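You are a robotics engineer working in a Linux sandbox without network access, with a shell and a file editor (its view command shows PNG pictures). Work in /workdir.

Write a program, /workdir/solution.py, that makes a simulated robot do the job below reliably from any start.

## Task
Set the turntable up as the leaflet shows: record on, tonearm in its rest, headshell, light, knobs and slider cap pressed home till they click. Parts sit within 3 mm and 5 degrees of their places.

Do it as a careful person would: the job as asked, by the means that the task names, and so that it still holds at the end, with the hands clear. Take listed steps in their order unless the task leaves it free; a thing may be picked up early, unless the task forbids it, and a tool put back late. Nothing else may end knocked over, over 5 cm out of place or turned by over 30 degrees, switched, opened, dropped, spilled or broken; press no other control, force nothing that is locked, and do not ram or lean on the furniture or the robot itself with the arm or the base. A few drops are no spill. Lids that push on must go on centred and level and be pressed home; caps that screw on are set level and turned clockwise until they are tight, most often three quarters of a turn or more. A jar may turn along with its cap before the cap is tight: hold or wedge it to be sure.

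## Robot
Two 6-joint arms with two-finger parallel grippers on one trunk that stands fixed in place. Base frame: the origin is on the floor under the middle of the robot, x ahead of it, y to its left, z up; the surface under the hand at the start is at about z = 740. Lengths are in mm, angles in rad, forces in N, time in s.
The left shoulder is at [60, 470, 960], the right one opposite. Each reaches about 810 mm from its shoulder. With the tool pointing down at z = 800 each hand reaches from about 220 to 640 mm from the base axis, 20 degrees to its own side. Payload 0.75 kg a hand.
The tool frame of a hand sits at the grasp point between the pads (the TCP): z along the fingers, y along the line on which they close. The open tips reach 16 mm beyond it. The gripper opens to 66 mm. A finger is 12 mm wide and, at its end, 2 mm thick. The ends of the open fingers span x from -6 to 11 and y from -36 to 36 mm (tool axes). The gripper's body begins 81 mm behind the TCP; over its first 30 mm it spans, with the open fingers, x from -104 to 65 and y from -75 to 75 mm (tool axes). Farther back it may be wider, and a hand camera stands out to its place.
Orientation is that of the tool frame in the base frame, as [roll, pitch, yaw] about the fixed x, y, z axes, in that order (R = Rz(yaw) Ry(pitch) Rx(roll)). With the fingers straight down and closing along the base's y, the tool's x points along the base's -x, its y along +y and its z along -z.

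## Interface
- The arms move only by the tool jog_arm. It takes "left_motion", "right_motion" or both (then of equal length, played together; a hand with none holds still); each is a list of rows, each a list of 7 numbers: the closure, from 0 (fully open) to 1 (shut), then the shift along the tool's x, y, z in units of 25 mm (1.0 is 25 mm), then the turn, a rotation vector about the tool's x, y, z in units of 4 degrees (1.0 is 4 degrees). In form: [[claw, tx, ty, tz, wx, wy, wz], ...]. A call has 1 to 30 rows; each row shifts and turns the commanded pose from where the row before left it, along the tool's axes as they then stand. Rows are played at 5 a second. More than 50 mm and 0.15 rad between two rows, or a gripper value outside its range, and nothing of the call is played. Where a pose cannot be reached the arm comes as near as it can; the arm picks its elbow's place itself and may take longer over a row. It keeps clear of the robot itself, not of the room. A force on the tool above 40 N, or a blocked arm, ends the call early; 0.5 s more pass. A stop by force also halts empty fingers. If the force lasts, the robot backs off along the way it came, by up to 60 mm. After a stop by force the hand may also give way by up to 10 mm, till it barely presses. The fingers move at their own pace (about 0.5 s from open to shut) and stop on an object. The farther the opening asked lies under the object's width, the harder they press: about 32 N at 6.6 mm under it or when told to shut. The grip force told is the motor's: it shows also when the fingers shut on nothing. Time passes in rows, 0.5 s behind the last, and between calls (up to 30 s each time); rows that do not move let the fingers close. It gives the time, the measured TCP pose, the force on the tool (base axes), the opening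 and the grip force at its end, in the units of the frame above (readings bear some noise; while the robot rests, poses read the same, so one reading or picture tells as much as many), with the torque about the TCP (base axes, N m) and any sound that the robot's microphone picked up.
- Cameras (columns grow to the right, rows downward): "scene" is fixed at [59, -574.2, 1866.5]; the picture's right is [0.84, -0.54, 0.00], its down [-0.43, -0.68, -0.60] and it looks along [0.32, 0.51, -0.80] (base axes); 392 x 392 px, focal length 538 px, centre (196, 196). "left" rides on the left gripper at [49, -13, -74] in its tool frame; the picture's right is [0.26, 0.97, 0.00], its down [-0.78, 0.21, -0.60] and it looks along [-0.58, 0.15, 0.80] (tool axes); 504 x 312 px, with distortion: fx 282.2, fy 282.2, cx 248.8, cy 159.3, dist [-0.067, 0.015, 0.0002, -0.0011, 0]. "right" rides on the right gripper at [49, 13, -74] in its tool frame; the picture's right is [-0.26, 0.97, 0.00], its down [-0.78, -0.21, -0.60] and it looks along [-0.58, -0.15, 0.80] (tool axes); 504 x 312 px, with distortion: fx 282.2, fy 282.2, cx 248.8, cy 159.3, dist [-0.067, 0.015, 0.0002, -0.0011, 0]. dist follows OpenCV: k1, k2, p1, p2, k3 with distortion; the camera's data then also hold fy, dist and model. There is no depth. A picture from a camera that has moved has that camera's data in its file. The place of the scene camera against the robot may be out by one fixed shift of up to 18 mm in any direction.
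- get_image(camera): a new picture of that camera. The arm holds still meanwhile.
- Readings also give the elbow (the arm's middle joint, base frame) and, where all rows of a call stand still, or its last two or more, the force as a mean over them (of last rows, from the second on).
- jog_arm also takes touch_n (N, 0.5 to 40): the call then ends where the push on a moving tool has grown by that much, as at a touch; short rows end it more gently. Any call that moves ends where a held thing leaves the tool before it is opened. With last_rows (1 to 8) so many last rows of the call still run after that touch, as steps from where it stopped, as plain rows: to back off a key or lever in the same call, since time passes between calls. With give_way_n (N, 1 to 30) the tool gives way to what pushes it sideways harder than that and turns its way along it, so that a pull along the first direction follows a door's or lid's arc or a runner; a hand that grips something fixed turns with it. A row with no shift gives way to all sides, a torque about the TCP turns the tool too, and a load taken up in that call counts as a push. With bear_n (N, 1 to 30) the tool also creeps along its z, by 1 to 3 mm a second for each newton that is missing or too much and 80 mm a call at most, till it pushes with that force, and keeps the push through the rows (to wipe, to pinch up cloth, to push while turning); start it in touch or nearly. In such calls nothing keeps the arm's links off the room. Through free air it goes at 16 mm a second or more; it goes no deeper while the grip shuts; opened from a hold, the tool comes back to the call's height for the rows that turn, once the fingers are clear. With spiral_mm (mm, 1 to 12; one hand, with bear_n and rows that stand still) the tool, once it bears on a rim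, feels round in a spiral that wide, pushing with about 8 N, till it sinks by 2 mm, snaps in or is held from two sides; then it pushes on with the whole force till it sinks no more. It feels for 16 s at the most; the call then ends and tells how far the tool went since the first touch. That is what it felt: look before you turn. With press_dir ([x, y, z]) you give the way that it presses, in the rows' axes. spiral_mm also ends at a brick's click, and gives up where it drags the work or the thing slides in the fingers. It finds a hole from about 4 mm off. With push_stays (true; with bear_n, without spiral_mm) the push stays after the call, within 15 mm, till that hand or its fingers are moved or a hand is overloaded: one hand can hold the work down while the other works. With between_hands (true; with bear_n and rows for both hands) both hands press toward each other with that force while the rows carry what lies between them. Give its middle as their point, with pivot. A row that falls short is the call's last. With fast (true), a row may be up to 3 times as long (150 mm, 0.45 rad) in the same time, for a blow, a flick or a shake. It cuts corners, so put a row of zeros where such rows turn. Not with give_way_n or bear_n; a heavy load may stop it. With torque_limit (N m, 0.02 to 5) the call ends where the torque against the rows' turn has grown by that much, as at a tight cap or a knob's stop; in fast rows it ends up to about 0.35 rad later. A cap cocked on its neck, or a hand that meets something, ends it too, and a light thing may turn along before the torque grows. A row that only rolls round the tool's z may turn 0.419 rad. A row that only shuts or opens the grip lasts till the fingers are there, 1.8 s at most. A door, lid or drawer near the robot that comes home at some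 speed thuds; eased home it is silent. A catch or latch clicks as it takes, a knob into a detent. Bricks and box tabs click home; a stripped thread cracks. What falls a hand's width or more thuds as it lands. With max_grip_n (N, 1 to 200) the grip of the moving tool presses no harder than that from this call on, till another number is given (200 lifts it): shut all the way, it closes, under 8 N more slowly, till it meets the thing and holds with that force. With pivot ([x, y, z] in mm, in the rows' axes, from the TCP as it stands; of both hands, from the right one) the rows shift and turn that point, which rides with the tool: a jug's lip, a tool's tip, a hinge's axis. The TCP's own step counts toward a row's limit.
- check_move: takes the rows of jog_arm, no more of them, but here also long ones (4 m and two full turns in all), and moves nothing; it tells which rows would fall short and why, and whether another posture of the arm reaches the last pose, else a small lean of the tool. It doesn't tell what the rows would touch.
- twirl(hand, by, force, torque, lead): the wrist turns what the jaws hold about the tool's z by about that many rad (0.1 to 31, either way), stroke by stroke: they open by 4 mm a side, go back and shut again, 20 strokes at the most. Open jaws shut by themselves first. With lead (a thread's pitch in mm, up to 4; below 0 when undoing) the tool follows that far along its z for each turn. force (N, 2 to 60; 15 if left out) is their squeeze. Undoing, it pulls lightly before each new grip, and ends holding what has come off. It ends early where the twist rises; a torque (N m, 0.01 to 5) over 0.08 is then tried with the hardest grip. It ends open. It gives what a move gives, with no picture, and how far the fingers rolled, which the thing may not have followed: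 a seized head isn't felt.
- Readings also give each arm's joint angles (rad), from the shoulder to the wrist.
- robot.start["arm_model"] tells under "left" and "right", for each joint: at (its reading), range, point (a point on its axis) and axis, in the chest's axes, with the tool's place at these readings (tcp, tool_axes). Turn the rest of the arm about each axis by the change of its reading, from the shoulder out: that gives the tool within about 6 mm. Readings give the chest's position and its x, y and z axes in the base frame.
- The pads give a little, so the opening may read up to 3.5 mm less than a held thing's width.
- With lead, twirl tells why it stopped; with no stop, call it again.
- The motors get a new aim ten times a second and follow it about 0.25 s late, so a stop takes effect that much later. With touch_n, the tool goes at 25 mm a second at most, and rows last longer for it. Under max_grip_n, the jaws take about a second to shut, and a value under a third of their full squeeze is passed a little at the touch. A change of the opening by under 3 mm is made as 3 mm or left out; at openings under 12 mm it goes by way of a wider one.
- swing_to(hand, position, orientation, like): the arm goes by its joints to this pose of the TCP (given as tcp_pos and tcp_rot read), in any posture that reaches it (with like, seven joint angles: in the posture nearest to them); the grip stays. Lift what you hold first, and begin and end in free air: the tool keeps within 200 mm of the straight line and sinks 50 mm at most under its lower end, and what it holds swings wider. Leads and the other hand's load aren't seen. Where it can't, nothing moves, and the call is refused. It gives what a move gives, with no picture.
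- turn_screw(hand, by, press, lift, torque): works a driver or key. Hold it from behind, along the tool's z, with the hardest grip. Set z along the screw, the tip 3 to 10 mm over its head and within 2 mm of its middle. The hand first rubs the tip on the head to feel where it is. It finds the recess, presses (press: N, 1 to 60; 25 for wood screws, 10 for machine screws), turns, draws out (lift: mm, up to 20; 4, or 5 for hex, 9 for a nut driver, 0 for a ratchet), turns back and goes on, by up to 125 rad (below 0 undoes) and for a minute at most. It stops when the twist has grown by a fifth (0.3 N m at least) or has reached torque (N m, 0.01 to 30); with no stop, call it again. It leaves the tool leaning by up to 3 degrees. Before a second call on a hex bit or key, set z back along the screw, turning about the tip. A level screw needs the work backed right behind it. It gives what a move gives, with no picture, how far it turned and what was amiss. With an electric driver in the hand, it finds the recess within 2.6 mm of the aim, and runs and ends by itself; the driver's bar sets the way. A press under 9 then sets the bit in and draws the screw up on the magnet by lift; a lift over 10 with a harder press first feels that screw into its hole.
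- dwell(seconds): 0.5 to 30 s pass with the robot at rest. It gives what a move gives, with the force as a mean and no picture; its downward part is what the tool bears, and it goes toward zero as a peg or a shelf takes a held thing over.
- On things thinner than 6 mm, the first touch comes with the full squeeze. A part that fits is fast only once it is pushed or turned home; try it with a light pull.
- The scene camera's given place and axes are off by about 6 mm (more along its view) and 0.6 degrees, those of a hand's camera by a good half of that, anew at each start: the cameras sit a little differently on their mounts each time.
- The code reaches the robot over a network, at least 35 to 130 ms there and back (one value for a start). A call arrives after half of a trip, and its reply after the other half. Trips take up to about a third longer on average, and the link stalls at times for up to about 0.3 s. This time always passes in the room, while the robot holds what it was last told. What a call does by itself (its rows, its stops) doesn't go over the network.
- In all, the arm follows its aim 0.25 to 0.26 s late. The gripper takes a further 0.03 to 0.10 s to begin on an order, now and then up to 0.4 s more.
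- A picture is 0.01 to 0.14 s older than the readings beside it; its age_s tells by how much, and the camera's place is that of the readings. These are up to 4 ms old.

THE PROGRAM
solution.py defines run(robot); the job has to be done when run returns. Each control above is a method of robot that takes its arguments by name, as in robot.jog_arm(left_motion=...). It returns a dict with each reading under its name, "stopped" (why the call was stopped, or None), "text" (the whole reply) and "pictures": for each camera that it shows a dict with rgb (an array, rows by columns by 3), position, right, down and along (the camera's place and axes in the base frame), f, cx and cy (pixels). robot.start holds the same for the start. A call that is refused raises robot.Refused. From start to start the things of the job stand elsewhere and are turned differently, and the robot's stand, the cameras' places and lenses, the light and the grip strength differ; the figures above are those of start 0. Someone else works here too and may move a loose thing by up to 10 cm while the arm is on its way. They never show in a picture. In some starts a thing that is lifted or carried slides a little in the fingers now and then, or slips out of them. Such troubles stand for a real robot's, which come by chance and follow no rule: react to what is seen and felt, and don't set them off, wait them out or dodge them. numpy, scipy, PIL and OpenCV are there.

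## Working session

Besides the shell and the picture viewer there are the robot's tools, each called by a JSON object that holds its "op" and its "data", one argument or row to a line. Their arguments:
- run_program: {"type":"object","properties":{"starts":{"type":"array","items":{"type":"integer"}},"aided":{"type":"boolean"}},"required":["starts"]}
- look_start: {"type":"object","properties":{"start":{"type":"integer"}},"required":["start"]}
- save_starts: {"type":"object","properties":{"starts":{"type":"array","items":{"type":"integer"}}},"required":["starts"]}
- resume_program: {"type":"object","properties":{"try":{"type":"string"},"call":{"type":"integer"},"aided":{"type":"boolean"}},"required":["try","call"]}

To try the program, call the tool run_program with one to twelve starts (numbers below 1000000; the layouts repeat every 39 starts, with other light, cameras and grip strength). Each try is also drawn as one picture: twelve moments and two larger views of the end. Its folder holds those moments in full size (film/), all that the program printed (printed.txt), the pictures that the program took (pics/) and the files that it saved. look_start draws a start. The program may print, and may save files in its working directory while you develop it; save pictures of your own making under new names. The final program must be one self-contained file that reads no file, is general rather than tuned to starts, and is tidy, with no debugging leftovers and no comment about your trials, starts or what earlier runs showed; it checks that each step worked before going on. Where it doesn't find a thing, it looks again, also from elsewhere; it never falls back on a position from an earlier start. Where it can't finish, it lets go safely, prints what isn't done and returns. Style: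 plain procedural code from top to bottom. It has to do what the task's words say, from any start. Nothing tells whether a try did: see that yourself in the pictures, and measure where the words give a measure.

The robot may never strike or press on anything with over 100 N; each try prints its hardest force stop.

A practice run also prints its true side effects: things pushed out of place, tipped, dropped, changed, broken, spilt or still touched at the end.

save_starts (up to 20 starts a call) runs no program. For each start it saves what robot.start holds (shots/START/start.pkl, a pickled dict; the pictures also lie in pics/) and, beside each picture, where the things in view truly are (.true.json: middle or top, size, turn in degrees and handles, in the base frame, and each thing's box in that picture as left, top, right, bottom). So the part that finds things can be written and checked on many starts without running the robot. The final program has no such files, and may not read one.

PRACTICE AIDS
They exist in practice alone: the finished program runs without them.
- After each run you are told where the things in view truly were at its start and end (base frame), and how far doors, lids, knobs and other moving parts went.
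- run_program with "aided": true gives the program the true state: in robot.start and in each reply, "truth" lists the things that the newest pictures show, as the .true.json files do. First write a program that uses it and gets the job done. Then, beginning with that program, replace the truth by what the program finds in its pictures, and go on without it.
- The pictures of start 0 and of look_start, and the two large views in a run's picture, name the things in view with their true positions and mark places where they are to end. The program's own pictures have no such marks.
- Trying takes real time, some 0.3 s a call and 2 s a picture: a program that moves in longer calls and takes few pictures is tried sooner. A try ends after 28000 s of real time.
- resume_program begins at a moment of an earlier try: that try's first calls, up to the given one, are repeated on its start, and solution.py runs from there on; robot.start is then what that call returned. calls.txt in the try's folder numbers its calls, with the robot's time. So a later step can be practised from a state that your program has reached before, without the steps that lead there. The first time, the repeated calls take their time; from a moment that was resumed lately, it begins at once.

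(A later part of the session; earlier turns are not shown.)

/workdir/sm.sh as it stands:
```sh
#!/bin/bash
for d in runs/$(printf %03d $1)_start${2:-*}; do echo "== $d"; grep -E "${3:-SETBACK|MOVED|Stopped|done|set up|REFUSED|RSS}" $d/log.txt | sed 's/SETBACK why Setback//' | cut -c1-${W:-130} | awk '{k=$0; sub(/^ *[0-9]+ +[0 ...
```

{"op": "run_program", "data": {
  "starts": [141,182,147,152,122,131,117,127,142,138,128,144],
  "aided": true
}}

```text
start 141: the program ran to its end; ended at 1283 s after 697 calls; force stops 0; side effects: none; picture: runs/041_start141/film.png
truly, at the start (base frame, mm): turntable base middle [524.0, -41.0, 780.0], turned -90.0 degrees; spindle hub middle [352.0, 98.0, 761.0], turned -105.0 degrees; platter middle [398.0, 247.0, 747.0], turned 96.0 degrees; slipmat middle [623.0, 240.0, 832.0], turned -94.0 degrees; single adapter middle [325.0, -41.0, 748.0], turned 139.0 degrees; vinyl record middle [681.0, 236.0, 835.0], turned -94.0 degrees; tonearm middle [550.0, -245.0, 753.0], turned -80.0 degrees; counterweight middle [565.0, -321.0, 770.0], turned -91.0 degrees; headshell middle [365.0, -199.0, 749.0], turned -111.0 degrees; target light middle [319.0, -124.0, 747.0], turned 126.0 degrees; red knob middle [531.0, -407.0, 749.0], turned 101.0 degrees; yellow knob middle [438.0, -278.0, 749.0], turned -40.0 degrees; blue knob middle [369.0, -347.0, 749.0], turned 139.0 degrees; slider cap middle [672.0, -179.0, 747.0], turned -94.0 degrees; parts block middle [590.0, -321.0, 750.0], turned -91.0 degrees
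truly, at the end (base frame, mm): turntable base middle [502.0, -24.0, 780.0], turned -99.0 degrees; single adapter middle [523.0, 37.0, 817.0], turned 159.0 degrees; vinyl record middle [523.0, 38.0, 810.0], turned 7.0 degrees; tonearm middle [518.0, -85.0, 810.0], turned -98.0 degrees; counterweight middle [572.0, -93.0, 816.0], turned -98.0 degrees; headshell middle [426.0, -71.0, 812.0], turned -99.0 degrees; target light middle [319.0, -124.0, 747.0], turned 126.0 degrees; slider cap middle [680.0, -178.0, 747.0], turned -97.0 degrees

start 182: the program ran to its end; ended at 1250 s after 719 calls; force stops 0; side effects: none; picture: runs/041_start182/film.png
truly, at the start (base frame, mm): turntable base middle [583.0, 12.0, 780.0], turned -87.0 degrees; spindle hub middle [370.0, -203.0, 761.0], turned 130.0 degrees; platter middle [437.0, 410.0, 747.0], turned -157.0 degrees; slipmat middle [608.0, 324.0, 832.0], turned -94.0 degrees; single adapter middle [360.0, -23.0, 748.0], turned -63.0 degrees; vinyl record middle [666.0, 320.0, 835.0], turned -94.0 degrees; tonearm middle [597.0, -190.0, 753.0], turned -85.0 degrees; counterweight middle [629.0, -267.0, 770.0], turned -99.0 degrees; headshell middle [408.0, -93.0, 749.0], turned -108.0 degrees; target light middle [442.0, -211.0, 747.0], turned 112.0 degrees; red knob middle [507.0, -335.0, 749.0], turned -111.0 degrees; yellow knob middle [413.0, -49.0, 749.0], turned 92.0 degrees; blue knob middle [442.0, -332.0, 749.0], turned 28.0 degrees; slider cap middle [595.0, -355.0, 747.0], turned -92.0 degrees; record rack middle [637.0, 322.0, 760.0], turned -94.0 degrees
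truly, at the end (base frame, mm): turntable base middle [563.0, -11.0, 780.0], turned -93.0 degrees; spindle hub middle [579.0, 52.0, 808.0], turned -35.0 degrees; single adapter middle [579.0, 52.0, 817.0], turned -23.0 degrees; vinyl record middle [579.0, 52.0, 810.0], turned 22.0 degrees; tonearm middle [584.0, -71.0, 810.0], turned -93.0 degrees; counterweight middle [637.0, -74.0, 816.0], turned -93.0 degrees; headshell middle [491.0, -65.0, 812.0], turned -93.0 degrees; target light middle [479.0, -10.0, 813.0], turned -172.0 degrees; red knob middle [627.0, -141.0, 797.0], turned -36.0 degrees; yellow knob middle [577.0, -138.0, 797.0], turned 79.0 degrees; blue knob middle [527.0, -135.0, 797.0], turned 175.0 degrees; slider cap middle [475.0, -132.0, 796.0], turned -93.0 degrees

start 147: the program ran to its end; ended at 1174 s after 706 calls; force stops 0; side effects: none; picture: runs/041_start147/film.png
truly, at the start (base frame, mm): turntable base middle [609.0, -44.0, 780.0], turned -87.0 degrees; spindle hub middle [369.0, -131.0, 761.0], turned 7.0 degrees; platter middle [448.0, 265.0, 747.0], turned 118.0 degrees; slipmat middle [612.0, 287.0, 832.0], turned -96.0 degrees; single adapter middle [428.0, 91.0, 748.0], turned -7.0 degrees; vinyl record middle [670.0, 281.0, 835.0], turned -96.0 degrees; tonearm middle [600.0, -247.0, 753.0], turned -89.0 degrees; counterweight middle [548.0, -379.0, 770.0], turned -51.0 degrees; headshell middle [438.0, -210.0, 749.0], turned -117.0 degrees; target light middle [462.0, -281.0, 747.0], turned 62.0 degrees; red knob middle [748.0, -281.0, 749.0], turned -36.0 degrees; yellow knob middle [366.0, -342.0, 749.0], turned -159.0 degrees; blue knob middle [355.0, 56.0, 749.0], turned 140.0 degrees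; slider cap middle [361.0, -269.0, 747.0], turned -139.0 degrees; parts block middle [567.0, -362.0, 750.0], turned -51.0 degrees; record rack middle [641.0, 284.0, 760.0], turned -96.0 degrees
truly, at the end (base frame, mm): turntable base middle [581.0, -64.0, 780.0], turned -81.0 degrees; spindle hub middle [584.0, 1.0, 808.0], turned 58.0 degrees; single adapter middle [584.0, 1.0, 817.0], turned 56.0 degrees; vinyl record middle [584.0, 2.0, 810.0], turned -97.0 degrees; tonearm middle [615.0, -117.0, 810.0], turned -81.0 degrees; counterweight middle [667.0, -109.0, 816.0], turned -81.0 degrees; headshell middle [523.0, -132.0, 812.0], turned -81.0 degrees; target light middle [499.0, -80.0, 813.0], turned -161.0 degrees; red knob middle [672.0, -177.0, 797.0], turned -7.0 degrees; yellow knob middle [622.0, -185.0, 797.0], turned 61.0 degrees; blue knob middle [573.0, -192.0, 797.0], turned 108.0 degrees; slider cap middle [522.0, -200.0, 796.0], turned -81.0 degrees

start 152: the program crashed; ended at 1289 s after 757 calls; force stops 0; side effects: none; picture: runs/041_start152/film.png
truly, at the start (base frame, mm): turntable base middle [560.0, 56.0, 780.0], turned -90.0 degrees; spindle hub middle [365.0, 231.0, 761.0], turned 176.0 degrees; platter middle [448.0, 366.0, 747.0], turned 80.0 degrees; slipmat middle [616.0, 376.0, 832.0], turned -105.0 degrees; single adapter middle [393.0, 110.0, 748.0], turned -61.0 degrees; vinyl record middle [672.0, 360.0, 835.0], turned -105.0 degrees; tonearm middle [556.0, -184.0, 753.0], turned -88.0 degrees; counterweight middle [558.0, -274.0, 770.0], turned -79.0 degrees; headshell middle [407.0, -159.0, 749.0], turned -85.0 degrees; target light middle [406.0, -93.0, 747.0], turned -135.0 degrees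; red knob middle [344.0, -142.0, 749.0], turned 43.0 degrees; yellow knob middle [405.0, 0.0, 749.0], turned 66.0 degrees; blue knob middle [448.0, -249.0, 749.0], turned 28.0 degrees; slider cap middle [695.0, -137.0, 747.0], turned 39.0 degrees; parts block middle [582.0, -268.0, 750.0], turned -79.0 degrees
truly, at the end (base frame, mm): turntable base middle [546.0, 40.0, 780.0], turned -95.0 degrees; vinyl record middle [563.0, 104.0, 810.0], turned 79.0 degrees; tonearm middle [566.0, -19.0, 810.0], turned -95.0 degrees; counterweight middle [622.0, -24.0, 816.0], turned -95.0 degrees; headshell middle [474.0, -11.0, 812.0], turned -95.0 degrees; target light middle [462.0, 43.0, 813.0], turned -132.0 degrees; red knob middle [607.0, -91.0, 797.0], turned -49.0 degrees; yellow knob middle [558.0, -87.0, 797.0], turned 90.0 degrees; blue knob middle [508.0, -83.0, 797.0], turned -28.0 degrees; slider cap middle [456.0, -79.0, 796.0], turned -94.0 degrees; parts block middle [582.0, -269.0, 750.0], turned -78.0 degrees; leaflet middle [874.0, 11.0, 873.0], turned -81.0 degrees; record rack middle [621.0, 370.0, 760.0], turned -125.0 degrees
Traceback (most recent call last):
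  File "solution.py", line 2287, in run
    else: _run(robot)
          ~~~~^^^^^^^
  File "solution.py", line 2184, in run
    assemble()
    ~~~~~~~~^^
  File "solution.py", line 2155, in assemble
    take_a_step(JOB.part)
    ~~~~~~~~~~~^^^^^^^^^^
  File "solution.py", line 2113, in take_a_step
    carry_on(name)
    ~~~~~~~~^^^^^^
  File "solution.py", line 2082, in carry_on
    room = plan_room(name, cost) if not legs or cost > AWKWARD_COST - 2 * JOB.setbacks[name] and not hand else None
           ~~~~~~~~~^^^^^^^^^^^^
  File "solution.py", line 1680, in plan_room
    leg = plan_towing(thing, goal) if cost < least else None
          ~~~~~~~~~~~^^^^^^^^^^^^^
  File "solution.py", line 1648, in plan_towing
    tools, widths, prices = map(np.array, zip(*holds))
    ^^^^^^^^^^^^^^^^^^^^^
ValueError: not enough values to unpack (expected 3, got 0)

start 122: the program ran to its end; ended at 1247 s after 761 calls; force stops 0; side effects: none; picture: runs/041_start122/film.png
truly, at the start (base frame, mm): turntable base middle [554.0, 22.0, 780.0], turned 97.0 degrees; spindle hub middle [452.0, 243.0, 761.0], turned 178.0 degrees; platter middle [418.0, 376.0, 747.0], turned 86.0 degrees; slipmat middle [603.0, 307.0, 832.0], turned -72.0 degrees; single adapter middle [336.0, 149.0, 748.0], turned 170.0 degrees; vinyl record middle [658.0, 325.0, 835.0], turned -72.0 degrees; tonearm middle [564.0, -215.0, 753.0], turned -89.0 degrees; counterweight middle [573.0, -285.0, 770.0], turned -99.0 degrees; headshell middle [419.0, -184.0, 749.0], turned -112.0 degrees; target light middle [478.0, -321.0, 747.0], turned 118.0 degrees; red knob middle [353.0, 76.0, 749.0], turned -16.0 degrees; yellow knob middle [423.0, -297.0, 749.0], turned -48.0 degrees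; blue knob middle [344.0, -126.0, 749.0], turned 75.0 degrees; slider cap middle [317.0, -6.0, 747.0], turned -111.0 degrees; parts block middle [598.0, -288.0, 750.0], turned -99.0 degrees
truly, at the end (base frame, mm): turntable base middle [554.0, 21.0, 780.0], turned 97.0 degrees; platter middle [550.0, -44.0, 799.0], turned 108.0 degrees; single adapter middle [550.0, -44.0, 817.0], turned 134.0 degrees; vinyl record middle [549.0, -44.0, 810.0], turned 24.0 degrees; tonearm middle [522.0, 75.0, 810.0], turned 97.0 degrees; counterweight middle [470.0, 69.0, 816.0], turned -84.0 degrees; headshell middle [615.0, 86.0, 812.0], turned 97.0 degrees; target light middle [637.0, 35.0, 813.0], turned 98.0 degrees; red knob middle [468.0, 138.0, 797.0], turned -1.0 degrees; yellow knob middle [517.0, 144.0, 797.0], turned -163.0 degrees; blue knob middle [567.0, 149.0, 797.0], turned 110.0 degrees; slider cap middle [619.0, 156.0, 796.0], turned 96.0 degrees

start 131: the program ran to its end; ended at 1290 s after 843 calls; force stops 0; side effects: none; picture: runs/041_start131/film.png
truly, at the start (base frame, mm): turntable base middle [469.0, -47.0, 780.0], turned 91.0 degrees; spindle hub middle [302.0, -130.0, 761.0], turned 53.0 degrees; platter middle [294.0, 348.0, 747.0], turned 120.0 degrees; slipmat middle [555.0, 236.0, 832.0], turned -83.0 degrees; single adapter middle [229.0, -230.0, 748.0], turned 14.0 degrees; vinyl record middle [612.0, 244.0, 835.0], turned -83.0 degrees; tonearm middle [445.0, -248.0, 753.0], turned -82.0 degrees; counterweight middle [440.0, -323.0, 770.0], turned -89.0 degrees; headshell middle [211.0, -153.0, 749.0], turned -120.0 degrees; target light middle [420.0, -433.0, 747.0], turned 123.0 degrees; red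 knob middle [292.0, -20.0, 749.0], turned 67.0 degrees; yellow knob middle [379.0, -351.0, 749.0], turned 88.0 degrees; blue knob middle [306.0, 94.0, 749.0], turned -81.0 degrees; slider cap middle [369.0, -401.0, 747.0], turned -105.0 degrees; parts block middle [465.0, -322.0, 750.0], turned -89.0 degrees; record rack middle [584.0, 240.0, 760.0], turned -83.0 degrees
truly, at the end (base frame, mm): turntable base middle [468.0, -46.0, 780.0], turned 91.0 degrees; platter middle [457.0, -110.0, 799.0], turned -9.0 degrees; single adapter middle [457.0, -110.0, 817.0], turned -125.0 degrees; vinyl record middle [457.0, -110.0, 810.0], turned 16.0 degrees; tonearm middle [442.0, 12.0, 812.0], turned 90.0 degrees; counterweight middle [390.0, 12.0, 815.0], turned -89.0 degrees; headshell middle [358.0, 256.0, 749.0], turned -121.0 degrees; target light middle [420.0, -433.0, 747.0], turned 123.0 degrees; red knob middle [292.0, -20.0, 749.0], turned 67.0 degrees; yellow knob middle [379.0, -351.0, 749.0], turned 88.0 degrees; blue knob middle [306.0, 94.0, 749.0], turned -81.0 degrees; slider cap middle [369.0, -401.0, 747.0], turned -105.0 degrees

start 117: the program ran to its end; ended at 1007 s after 625 calls; force stops 0; side effects: none; picture: runs/041_start117/film.png
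truly, at the start (base frame, mm): turntable base middle [445.0, 23.0, 780.0], turned -89.0 degrees; spindle hub middle [261.0, 150.0, 761.0], turned -90.0 degrees; platter middle [344.0, 335.0, 747.0], turned 169.0 degrees; slipmat middle [526.0, 295.0, 832.0], turned -89.0 degrees; single adapter middle [266.0, 21.0, 748.0], turned 7.0 degrees; vinyl record middle [584.0, 296.0, 835.0], turned -89.0 degrees; tonearm middle [532.0, -180.0, 753.0], turned -87.0 degrees; counterweight middle [431.0, -250.0, 770.0], turned -91.0 degrees; headshell middle [261.0, -153.0, 749.0], turned -76.0 degrees; target light middle [590.0, 84.0, 747.0], turned 75.0 degrees; red knob middle [348.0, -237.0, 749.0], turned 176.0 degrees; yellow knob middle [274.0, 211.0, 749.0], turned 7.0 degrees; blue knob middle [252.0, 73.0, 749.0], turned -176.0 degrees; slider cap middle [372.0, -176.0, 747.0], turned 38.0 degrees; parts block middle [456.0, -250.0, 750.0], turned -91.0 degrees; record rack middle [556.0, 296.0, 760.0], turned -89.0 degrees
truly, at the end (base frame, mm): turntable base middle [444.0, 24.0, 780.0], turned -89.0 degrees; spindle hub middle [456.0, 88.0, 808.0], turned 33.0 degrees; platter middle [456.0, 88.0, 799.0], turned 23.0 degrees; slipmat middle [456.0, 88.0, 808.0], turned -135.0 degrees; single adapter middle [456.0, 88.0, 817.0], turned 57.0 degrees; vinyl record middle [455.0, 89.0, 810.0], turned 36.0 degrees; tonearm middle [470.0, -33.0, 810.0], turned -90.0 degrees; counterweight middle [524.0, -33.0, 816.0], turned 90.0 degrees; headshell middle [377.0, -34.0, 812.0], turned -90.0 degrees; target light middle [360.0, 19.0, 813.0], turned 142.0 degrees; red knob middle [518.0, -101.0, 797.0], turned -53.0 degrees; yellow knob middle [468.0, -102.0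, 797.0], turned 106.0 degrees; blue knob middle [418.0, -102.0, 797.0], turned 75.0 degrees; slider cap middle [366.0, -103.0, 796.0], turned -90.0 degrees

start 127: the program ran to its end; ended at 1588 s after 924 calls; force stops 0; side effects: none; picture: runs/041_start127/film.png
truly, at the start (base frame, mm): turntable base middle [540.0, 65.0, 780.0], turned -82.0 degrees; spindle hub middle [357.0, 152.0, 761.0], turned -109.0 degrees; platter middle [412.0, 383.0, 747.0], turned -8.0 degrees; slipmat middle [549.0, 373.0, 832.0], turned -92.0 degrees; single adapter middle [362.0, -94.0, 748.0], turned 85.0 degrees; vinyl record middle [607.0, 372.0, 835.0], turned -92.0 degrees; tonearm middle [534.0, -145.0, 753.0], turned -91.0 degrees; counterweight middle [488.0, -221.0, 770.0], turned -93.0 degrees; headshell middle [334.0, -33.0, 749.0], turned -112.0 degrees; target light middle [295.0, -211.0, 747.0], turned 98.0 degrees; red knob middle [420.0, -168.0, 749.0], turned -123.0 degrees; yellow knob middle [368.0, 80.0, 749.0], turned 57.0 degrees; blue knob middle [367.0, 257.0, 749.0], turned 114.0 degrees; slider cap middle [386.0, -255.0, 747.0], turned -178.0 degrees; record rack middle [579.0, 373.0, 760.0], turned -92.0 degrees; parts block middle [513.0, -221.0, 750.0], turned -93.0 degrees
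truly, at the end (base frame, mm): turntable base middle [514.0, 43.0, 780.0], turned -78.0 degrees; spindle hub middle [512.0, 108.0, 808.0], turned -16.0 degrees; slipmat middle [512.0, 108.0, 808.0], turned 29.0 degrees; single adapter middle [512.0, 108.0, 817.0], turned 107.0 degrees; vinyl record middle [512.0, 108.0, 810.0], turned 51.0 degrees; tonearm middle [551.0, -8.0, 810.0], turned -77.0 degrees; counterweight middle [603.0, 4.0, 816.0], turned -77.0 degrees; headshell middle [460.0, -28.0, 812.0], turned -77.0 degrees; target light middle [433.0, 21.0, 813.0], turned -152.0 degrees; red knob middle [611.0, -64.0, 797.0], turned 169.0 degrees; yellow knob middle [562.0, -75.0, 797.0], turned 61.0 degrees; blue knob middle [514.0, -86.0, 797.0], turned 87.0 degrees; slider cap middle [463.0, -97.0, 796.0], turned -78.0 degrees

start 142: the program ran to its end; ended at 1653 s after 820 calls; force stops 0; side effects: none; picture: runs/041_start142/film.png
truly, at the start (base frame, mm): turntable base middle [448.0, 53.0, 780.0], turned 92.0 degrees; spindle hub middle [271.0, 281.0, 761.0], turned 173.0 degrees; platter middle [316.0, 422.0, 747.0], turned 101.0 degrees; slipmat middle [484.0, 407.0, 832.0], turned -117.0 degrees; single adapter middle [264.0, 110.0, 748.0], turned 130.0 degrees; vinyl record middle [536.0, 381.0, 835.0], turned -117.0 degrees; tonearm middle [447.0, -182.0, 753.0], turned -91.0 degrees; counterweight middle [472.0, -263.0, 770.0], turned -103.0 degrees; headshell middle [383.0, -140.0, 749.0], turned -93.0 degrees; target light middle [555.0, -183.0, 747.0], turned -104.0 degrees; red knob middle [334.0, -231.0, 749.0], turned 11.0 degrees; yellow knob middle [279.0, -1.0, 749.0], turned 61.0 degrees; blue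 knob middle [296.0, -101.0, 749.0], turned -167.0 degrees; slider cap middle [277.0, -294.0, 747.0], turned -61.0 degrees; record rack middle [510.0, 394.0, 760.0], turned -117.0 degrees; parts block middle [497.0, -267.0, 750.0], turned -103.0 degrees
truly, at the end (base frame, mm): turntable base middle [500.0, 136.0, 780.0], turned 92.0 degrees; spindle hub middle [490.0, 72.0, 808.0], turned 13.0 degrees; platter middle [490.0, 72.0, 799.0], turned -116.0 degrees; slipmat middle [490.0, 72.0, 808.0], turned 86.0 degrees; single adapter middle [330.0, 48.0, 748.0], turned 176.0 degrees; vinyl record middle [536.0, 382.0, 835.0], turned -117.0 degrees; tonearm middle [447.0, -182.0, 753.0], turned -91.0 degrees; counterweight middle [472.0, -263.0, 770.0], turned -103.0 degrees; headshell middle [383.0, -140.0, 749.0], turned -93.0 degrees; target light middle [555.0, -183.0, 747.0], turned -104.0 degrees; red knob middle [334.0, -231.0, 749.0], turned 11.0 degrees; yellow knob middle [279.0, -1.0, 749.0], turned 61.0 degrees; blue knob middle [296.0, -101.0, 749.0], turned -167.0 degrees; slider cap middle [277.0, -294.0, 747.0], turned -61.0 degrees

start 138: the program ran to its end; ended at 1412 s after 828 calls; force stops 0; side effects: none; picture: runs/041_start138/film.png
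truly, at the start (base frame, mm): turntable base middle [500.0, 20.0, 780.0], turned -88.0 degrees; spindle hub middle [306.0, 164.0, 761.0], turned 56.0 degrees; platter middle [339.0, 311.0, 747.0], turned -6.0 degrees; slipmat middle [580.0, 326.0, 832.0], turned -116.0 degrees; single adapter middle [293.0, 32.0, 748.0], turned -75.0 degrees; vinyl record middle [632.0, 301.0, 835.0], turned -116.0 degrees; tonearm middle [481.0, -185.0, 753.0], turned -97.0 degrees; counterweight middle [507.0, -273.0, 770.0], turned -90.0 degrees; headshell middle [429.0, -251.0, 749.0], turned -119.0 degrees; target light middle [630.0, -310.0, 747.0], turned 119.0 degrees; yellow knob middle [396.0, -343.0, 749.0], turned -126.0 degrees; blue knob middle [338.0, -62.0, 749.0], turned 178.0 degrees; parts block middle [532.0, -272.0, 750.0], turned -90.0 degrees; leaflet middle [747.0, -13.0, 873.0], turned -87.0 degrees; record rack middle [606.0, 313.0, 760.0], turned -116.0 degrees
truly, at the end (base frame, mm): turntable base middle [499.0, 19.0, 780.0], turned -88.0 degrees; single adapter middle [509.0, 84.0, 817.0], turned -5.0 degrees; vinyl record middle [509.0, 84.0, 810.0], turned 73.0 degrees; tonearm middle [526.0, -38.0, 810.0], turned -89.0 degrees; counterweight middle [578.0, -37.0, 816.0], turned -88.0 degrees; headshell middle [433.0, -40.0, 812.0], turned -88.0 degrees; target light middle [415.0, 13.0, 813.0], turned -163.0 degrees; red knob middle [575.0, -105.0, 797.0], turned 61.0 degrees; yellow knob middle [525.0, -106.0, 797.0], turned 106.0 degrees; blue knob middle [475.0, -108.0, 797.0], turned 167.0 degrees

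start 128: the program ran to its end; ended at 1087 s after 685 calls; force stops 0; side effects: none; picture: runs/041_start128/film.png
truly, at the start (base frame, mm): turntable base middle [541.0, 132.0, 780.0], turned -88.0 degrees; spindle hub middle [354.0, 282.0, 761.0], turned 12.0 degrees; platter middle [408.0, 429.0, 747.0], turned -177.0 degrees; slipmat middle [614.0, 414.0, 832.0], turned -73.0 degrees; single adapter middle [375.0, 49.0, 748.0], turned -144.0 degrees; vinyl record middle [670.0, 432.0, 835.0], turned -73.0 degrees; tonearm middle [592.0, -73.0, 753.0], turned -85.0 degrees; counterweight middle [577.0, -166.0, 770.0], turned -89.0 degrees; headshell middle [392.0, -83.0, 749.0], turned -95.0 degrees; target light middle [480.0, -231.0, 747.0], turned -64.0 degrees; red knob middle [312.0, 107.0, 749.0], turned -115.0 degrees; yellow knob middle [289.0, -66.0, 749.0], turned 2.0 degrees; blue knob middle [451.0, -290.0, 749.0], turned 63.0 degrees; slider cap middle [352.0, -123.0, 747.0], turned 71.0 degrees; parts block middle [602.0, -165.0, 750.0], turned -89.0 degrees
truly, at the end (base frame, mm): turntable base middle [540.0, 132.0, 780.0], turned -88.0 degrees; spindle hub middle [550.0, 196.0, 808.0], turned -84.0 degrees; single adapter middle [550.0, 196.0, 817.0], turned 119.0 degrees; vinyl record middle [549.0, 196.0, 810.0], turned 28.0 degrees; tonearm middle [567.0, 75.0, 810.0], turned -89.0 degrees; counterweight middle [621.0, 77.0, 816.0], turned 91.0 degrees; headshell middle [473.0, 72.0, 812.0], turned -88.0 degrees; target light middle [456.0, 125.0, 813.0], turned -105.0 degrees; red knob middle [616.0, 8.0, 797.0], turned 160.0 degrees; yellow knob middle [566.0, 7.0, 797.0], turned 76.0 degrees; blue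 knob middle [516.0, 5.0, 797.0], turned -9.0 degrees; slider cap middle [464.0, 4.0, 796.0], turned -90.0 degrees

start 144: the program ran to its end; ended at 1021 s after 630 calls; force stops 0; side effects: none; picture: runs/041_start144/film.png
truly, at the start (base frame, mm): turntable base middle [405.0, -25.0, 780.0], turned -88.0 degrees; platter middle [314.0, 288.0, 747.0], turned 84.0 degrees; slipmat middle [449.0, 256.0, 832.0], turned -85.0 degrees; single adapter middle [229.0, -46.0, 748.0], turned 59.0 degrees; vinyl record middle [507.0, 260.0, 835.0], turned -85.0 degrees; tonearm middle [430.0, -248.0, 753.0], turned -93.0 degrees; counterweight middle [445.0, -337.0, 770.0], turned -105.0 degrees; headshell middle [232.0, -221.0, 749.0], turned -72.0 degrees; target light middle [562.0, -57.0, 747.0], turned -153.0 degrees; red knob middle [316.0, -385.0, 749.0], turned 139.0 degrees; yellow knob middle [215.0, -147.0, 749.0], turned -6.0 degrees; blue knob middle [376.0, -340.0, 749.0], turned 156.0 degrees; slider cap middle [569.0, -286.0, 747.0], turned -164.0 degrees; record rack middle [478.0, 258.0, 760.0], turned -85.0 degrees; parts block middle [469.0, -343.0, 750.0], turned -105.0 degrees; leaflet middle [713.0, 12.0, 873.0], turned -92.0 degrees
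truly, at the end (base frame, mm): turntable base middle [405.0, -26.0, 780.0], turned -88.0 degrees; single adapter middle [415.0, 39.0, 817.0], turned 109.0 degrees; vinyl record middle [414.0, 39.0, 810.0], turned 27.0 degrees; tonearm middle [432.0, -83.0, 810.0], turned -88.0 degrees; counterweight middle [486.0, -80.0, 816.0], turned 92.0 degrees; headshell middle [339.0, -87.0, 812.0], turned -88.0 degrees; target light middle [322.0, -32.0, 813.0], turned -44.0 degrees; red knob middle [482.0, -149.0, 797.0], turned 21.0 degrees; yellow knob middle [432.0, -151.0, 797.0], turned -143.0 degrees; blue knob middle [382.0, -152.0, 797.0], turned -21.0 degrees; slider cap middle [330.0, -154.0, 796.0], turned -88.0 degrees
```

```bash
cd /workdir; W=120 ./sm.sh 41 '*' 'SETBACK|Stopped|towed|MOVED|left the tool|over name.*turn [4-9]' | cut -c1-125
```

```text
== runs/041_start117
== runs/041_start122
     MOVED 736 headshell [ 0. -3. -2.] turn -1 tilt 93
     MOVED 737 headshell [0. 3. 3.] turn 1 tilt 91
     MOVED 739 headshell [ 0. -3. -3.] turn -1 tilt 93
     MOVED 740 headshell [0. 3. 2.] turn 1 tilt 91
== runs/041_start127
     MOVED 118 slipmat [12. -7.  0.] turn 7 tilt 88
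     MOVED 118 vinyl record [9. 5. 0.] turn 7 tilt 92
     MOVED 118 record rack [10. -5.  0.] turn 7 tilt 0
     MOVED 213 slipmat [16. 23.  0.] turn -5 tilt 88
     MOVED 213 vinyl record [19. 15.  0.] turn -5 tilt 89
     MOVED 213 record rack [14. 18.  0.] turn -5 tilt 0
     MOVED 217 slipmat [ -1. -11.   0.] turn 1 tilt 89
     MOVED 227 vinyl record [-2. -5.  1.] turn 0 tilt 90
 309  483 towed thing rack wanted [-27.7 4.1 -0.0] way [-26.7 2.3 1.8] turn 18.7
 414  691 towed thing base wanted [-28.3 -28.3 -0.0] way [-24.7 -21.6 0.0] turn 4.8
 528  900 ("the part doesn't go in")
 579  980 ("the headshell didn't click")
 629 1080 ("the part doesn't go in")
== runs/041_start128
== runs/041_start131
 315  514 ('the tonearm is 5 mm off its place')
   (x2)
 473  766 SETBACK why Missing('base')
Stopped: no headway with the headshell (None)
== runs/041_start138
 226  367 towed thing rack wanted [-26.9 7.8 0.0] way [-26.3 6.4 3.3] turn -20.1
 290  492 ('the tonearm is 6 mm off its place')
 646 1090 SETBACK why Missing('base')
   (x4)
     MOVED 794 headshell [ 0. -3.  2.] turn 1 tilt 92
== runs/041_start141
     MOVED 155 vinyl record [0. 6. 0.] turn 0 tilt 91
 253  447 towed thing rack wanted [-26.1 10.0 0.0] way [-25.2 12.0 0.6] turn 20.5
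     MOVED 260 vinyl record [4. 0. 0.] turn 2 tilt 90
     MOVED 260 record rack [4. 0. 0.] turn 2 tilt 0
     MOVED 498 blue knob [10. 52.  1.] turn 9 tilt 0
     MOVED 499 blue knob [ 3. 19. -1.] turn 0 tilt 0
 501  833 SETBACK why Missing('blue knob')
 584  982 towed thing base wanted [-28.5 28.1 0.0] way [-22.0 16.5 0.0] turn -8.9
 597 1003 ("the fingers didn't shut on the cap as they should")
   (x7)
 669 1214 SETBACK why Missing('cap')
 691 1276 ("the fingers didn't shut on the cap as they should")
Stopped: no headway with the cap (the fingers didn't shut on the cap as they should)
== runs/041_start142
     MOVED 86 turntable base [52. 83.  0.] turn 0 tilt 0
  99  141 SETBACK why Missing('base')
 183  292 ("the part doesn't go in")
   (x6)
     MOVED 465 slipmat [-1.  0. 30.] turn 0 tilt 1
     MOVED 467 slipmat [ 2.  0. -9.] turn 30 tilt 16
     MOVED 499 slipmat [ -2.   2. -22.] turn 0 tilt 0
 503  992 ("the part doesn't go in")
   (x8)
Stopped: no headway with the adapter (the part doesn't go in)
== runs/041_start144
     call 131 swing_to stopped (left hand): the held thing left the tool; the commanded pose is now the measured one 
 131  193 ('a swing went astray')
 203  318 ('the fingers met something on the way to the adapter')
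     MOVED 247 record rack [7. 1. 0.] turn 1 tilt 0
== runs/041_start147
     call 132 swing_to stopped (left hand): the held thing left the tool; the commanded pose is now the measured one 
 132  194 ('a swing went astray')
     MOVED 143 slipmat [0. 6. 0.] turn 0 tilt 90
     MOVED 178 vinyl record [-1.  6.  0.] turn -1 tilt 91
 272  454 towed thing rack wanted [-26.7 8.5 0.0] way [-27.9 8.2 1.8] turn 20.1
 368  607 towed thing base wanted [-27.9 -27.8 0.0] way [-26.1 -18.1 0.0] turn 6.0
 407  711 ("the part doesn't go in")
== runs/041_start152
     MOVED 151 vinyl record [2. 7. 0.] turn 0 tilt 91
 238  387 towed thing rack wanted [-27.6 4.9 0.0] way [-27.0 5.3 -1.8] turn -19.6
     MOVED 249 record rack [ 4. -4.  0.] turn -1 tilt 0
 341  581 towed thing base wanted [-19.7 -20.1 0.0] way [-15.0 -15.5 0.0] turn -4.3
 669 1147 ("the part doesn't go in")
 704 1223 over name tonearm off [2.6 0.1 1.8] turn 5.2
     MOVED 714 counterweight [ 0. -1. 20.] turn -1 tilt 90
     MOVED 714 headshell [ 0.  0. 20.] turn 0 tilt 91
     MOVED 716 counterweight [-15.  -8.  16.] turn 0 tilt 90
     MOVED 716 headshell [-15.  -8.  17.] turn -1 tilt 90
     MOVED 719 counterweight [ 14.   9. -14.] turn 0 tilt 90
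     MOVED 719 headshell [ 14.   9. -14.] turn 0 tilt 91
     MOVED 726 counterweight [ 1.  1. -4.] turn 0 tilt 90
     MOVED 726 headshell [ 1.  1. -5.] turn 0 tilt 91
     MOVED 734 counterweight [-3. -2. -6.] turn 2 tilt 94
     MOVED 734 headshell [ -2.   1. -16.] turn 0 tilt 95
     MOVED 735 counterweight [ 2.  1. -8.] turn -2 tilt 90
     MOVED 735 headshell [ 1. -1.  4.] turn 0 tilt 90
    tools, widths, prices = map(np.array, zip(*holds))
    ^^^^^^^^^^^^^^^^^^^^^
ValueError: not enough values to unpack (expected 3, got 0)
== runs/041_start182
     MOVED 188 vinyl record [ 0. -7.  0.] turn -1 tilt 91
 285  471 towed thing rack wanted [-29.5 6.6 -2.3] way [-26.1 6.4 -2.0] turn 19.6
 395  698 towed thing base wanted [-28.4 -28.4 -0.0] way [-19.3 -23.6 0.0] turn -6.2
```

```bash
cd /workdir; ls; wc -l src/*; cat mk.sh sm.sh lg.sh; cat resume.txt
```

```text
aided.py
an1.py
an10.py
an11.py
an12.py
an13.py
an14.py
an15.py
an16.py
an17.py
an2.py
an20.py
an21.py
an3.py
an4.py
an5.py
an6.py
an7.py
an8.py
an9.py
arm0.py
ba.py
basem.py
cal8.pkl
cal9.pkl
cal9_13.pkl
cal9_19.pkl
cal9_23.pkl
d2.py
d3.py
d4.py
dbg.py
dev.py
e1.py
e2.py
e3.py
e4.py
e5.py
e6.py
e7.py
ed.py
explib.py
fing.py
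g1.py
g2.py
g3.py
g8.pkl
g8_3.pkl
g8_4.pkl
g8_5.pkl
g8_6.pkl
head.py
kin.py
lg.sh
m0.py
m1.py
m2.py
m3.py
m4.py
m5.py
m6.py
mk.sh
o1.txt
o2.txt
p0.py
p0s.py
p1.py
p2.py
p3.py
pics
poses8.pkl
rec.py
resume.txt
runs
s1.py
sheet.py
shots
show.py
sm.sh
solution.py
src
src_bak39
start0
summ.py
sv.py
sv2.py
t1.py
t2.py
t3.py
t4.py
tmp_a.py
tmp_b.py
truthmap.py
v
xl.py
    99 src/00_head.py
    87 src/10_geom.py
   119 src/20_shapes.py
    69 src/25_base.py
   100 src/27_parts.py
   164 src/30_fit.py
   129 src/40_kin.py
   168 src/50_move.py
   169 src/55_travel.py
   138 src/60_sight.py
   135 src/65_find.py
    83 src/67_survey.py
   225 src/70_plan.py
   369 src/80_handle.py
   135 src/90_job.py
  2189 total
#!/bin/bash
cat src/*.py dbg.py "$@" > solution.py && python -c "import solution;solution.run"
#!/bin/bash
for d in runs/$(printf %03d $1)_start${2:-*}; do echo "== $d"; grep -E "${3:-SETBACK|MOVED|Stopped|done|set up|REFUSED|RSS}" $d/log.txt | sed 's/SETBACK why Setback//' | cut -c1-${W:-130} | awk '{k=$0; sub(/^ *[0-9]+ +[0-9]+ /,"",k); gsub(/[0-9]+/,"",k); if(k==p){n++}else{if(n)print "   (x" n+1 ")"; n=0; print}; p=k} END{if(n)print "   (x" n+1 ")"}'; tail -3 $d/printed.txt; done
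#!/bin/bash
# lg.sh run start [from part] [to part]
d=$(ls -d runs/$(printf %03d $1)_start${2:-*} | head -1); grep -v "stops so far: [0-9]*, the hardest at [0-9]* N *$" $d/log.txt | sed -n "/SNAP.* ${3:-hub}/,/SNAP.* ${4:-ZZZ}/p" | cut -c1-${W:-150}
```

```bash
cd /workdir; cat src/90_job.py
```

```text
# ---------------------------------------------------------------- the job

def is_done(name):
    return name in JOB.seated and (name in JOB.clicked or not PARTS[name].clicks)


def note_loose(name, T):
    PLACES[name], JOB.evidence[name] = T, LEAST_EVIDENCE
    del JOB.seated[name]


def look_over():
    """Measures the parts that a brush may shift, and notes the first that has left its place as loose."""
    for view in views_of([apply(PLACES["base"], (*PIVOT, 0))[:2]], 300):
        base = sight_base(view)
        for name, sizes in (("tonearm", [0.5, 0.5, 2, 0.02, 0.02, 0.15]), ("counterweight", [0.5, 0.5, 4, 0.02, 0.02, 0.02])):
            T = base @ PARTS[name].seat
            found = measure(view, name, T, T, sizes) if name in JOB.seated else None
            trace("over", name=name, off=found and off_seat(name, found.T, base), turn=found and angle_between(T, found.T))
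            if found and found.good and (norm(off_seat(name, found.T, base)) > 2.6 or angle_between(T, found.T) > 4.5):
                note_loose(name, found.T)
                return


def carry_on(name):
    """Makes room for a part if it needs that, or else takes it on the next leg of its way."""
    hand, (cost, legs) = holder(name), plan_legs(name)
    room = plan_room(name, cost) if not legs or cost > AWKWARD_COST - 2 * JOB.setbacks[name] and not hand else None
    if room:
        tow(*room)
    elif legs:
        leg = legs[0]
        JOB.failed_turns.append((leg.end if hand else leg.start).tool[:3, :3])
        (pick_up if not hand else set_down if not leg.end.seat else lay_disc if name in DISCS else seat_part)(name, leg)
        JOB.failed_turns.pop()
    elif hand:
        put_aside(hand)
    else:
        raise Setback(f"there is no way to bring the {name} to its place")


def take_a_step(name):
    """Does the next thing that brings a part nearer to its place."""
    for hand, arm in ARMS.items():
        if arm.held not in (None, name):
            put_aside(hand)
    if name in JOB.seated:
        press_from_above(name)
        if name not in JOB.clicked:
            note_loose(name, PLACES[name])
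            raise Setback(f"the {name} didn't click")
        JOB.seated[name] = PARTS[name].seat
        note_base(PLACES["base"])
    elif name not in PLACES and not holder(name):
        look_for(name, JOB.last_seen.get(name, PLACES["base"])[:3, 3])
    elif name in ("cap", "light") and name in PLACES and name not in JOB.ends_known:
        tell_ends_apart(name)
    else:
        carry_on(name)


def regroup(setback):
    """Takes the hands out of close quarters and finds out what they still hold."""
    for hand, arm in sorted(ARMS.items(), key=lambda item: not item[1].held):
        lift_off(hand)
        arm.mishaps += 1
        name = arm.held
        if name and arm.width < EMPTY_WIDTH:
            release(hand, FULL_OPENING)
            forget(name)
        elif name and not sight_held(take_picture(hand), hand) and name not in DISCS and arm.mishaps > 1:
            put_aside(hand)
            forget(name)
    if isinstance(setback, Missing) and str(setback) == "base":
        for hand in ARMS:
            park(hand)
        look_for_base(PLACES["base"][:3, 3])
    elif isinstance(setback, Missing):
        forget(str(setback))
    elif JOB.part and PARTS[JOB.part].host == "tonearm" and JOB.setbacks[JOB.part] % 3 == 2:
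        look_over()


def next_part():
    return next((name for name in PARTS if not is_done(name)), None)


def assemble():
    """Works on the first part that isn't done, tries again after each setback, and looks the whole over at the end."""
    steps, setback = Counter(), None
    while steps[JOB.part] < 40 and JOB.setbacks[JOB.part] < 9:
        steps[JOB.part] += 1
        try:
            if setback:
                pending, setback = setback, None
                regroup(pending)
            if JOB.part != next_part():
                JOB.part, JOB.failed_turns = next_part(), []
                trace("part")
            if JOB.part:
                take_a_step(JOB.part)
            else:
                look_over()
                if not next_part() or steps[None] > 3:
                    return
        except Setback as trouble:
            trace("SETBACK", why=repr(trouble))
            setback = trouble
            JOB.setbacks[JOB.part] += 1
    raise Setback(f"no headway with the {JOB.part or 'last check'} ({setback})")


def stand_clear():
    """Puts down what the hands still hold and takes them away."""
    for hand, arm in ARMS.items():
        with suppress(Setback):
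            lift_off(hand)
            if arm.held:
                put_aside(hand)
        with suppress(Setback):
            park(hand)


def run(robot):
    wake_up(robot)
    SHAPES.update(bystander_shapes(), base=base_shape())
    describe_parts()
    try:
        get_bearings()
        assemble()
    except Setback as setback:
        print("Stopped:", setback)
    stand_clear()
    undone = [name for name in PARTS if not is_done(name)]
    print("Not done: " + ", ".join(undone) if undone else "The turntable is set up.")
```

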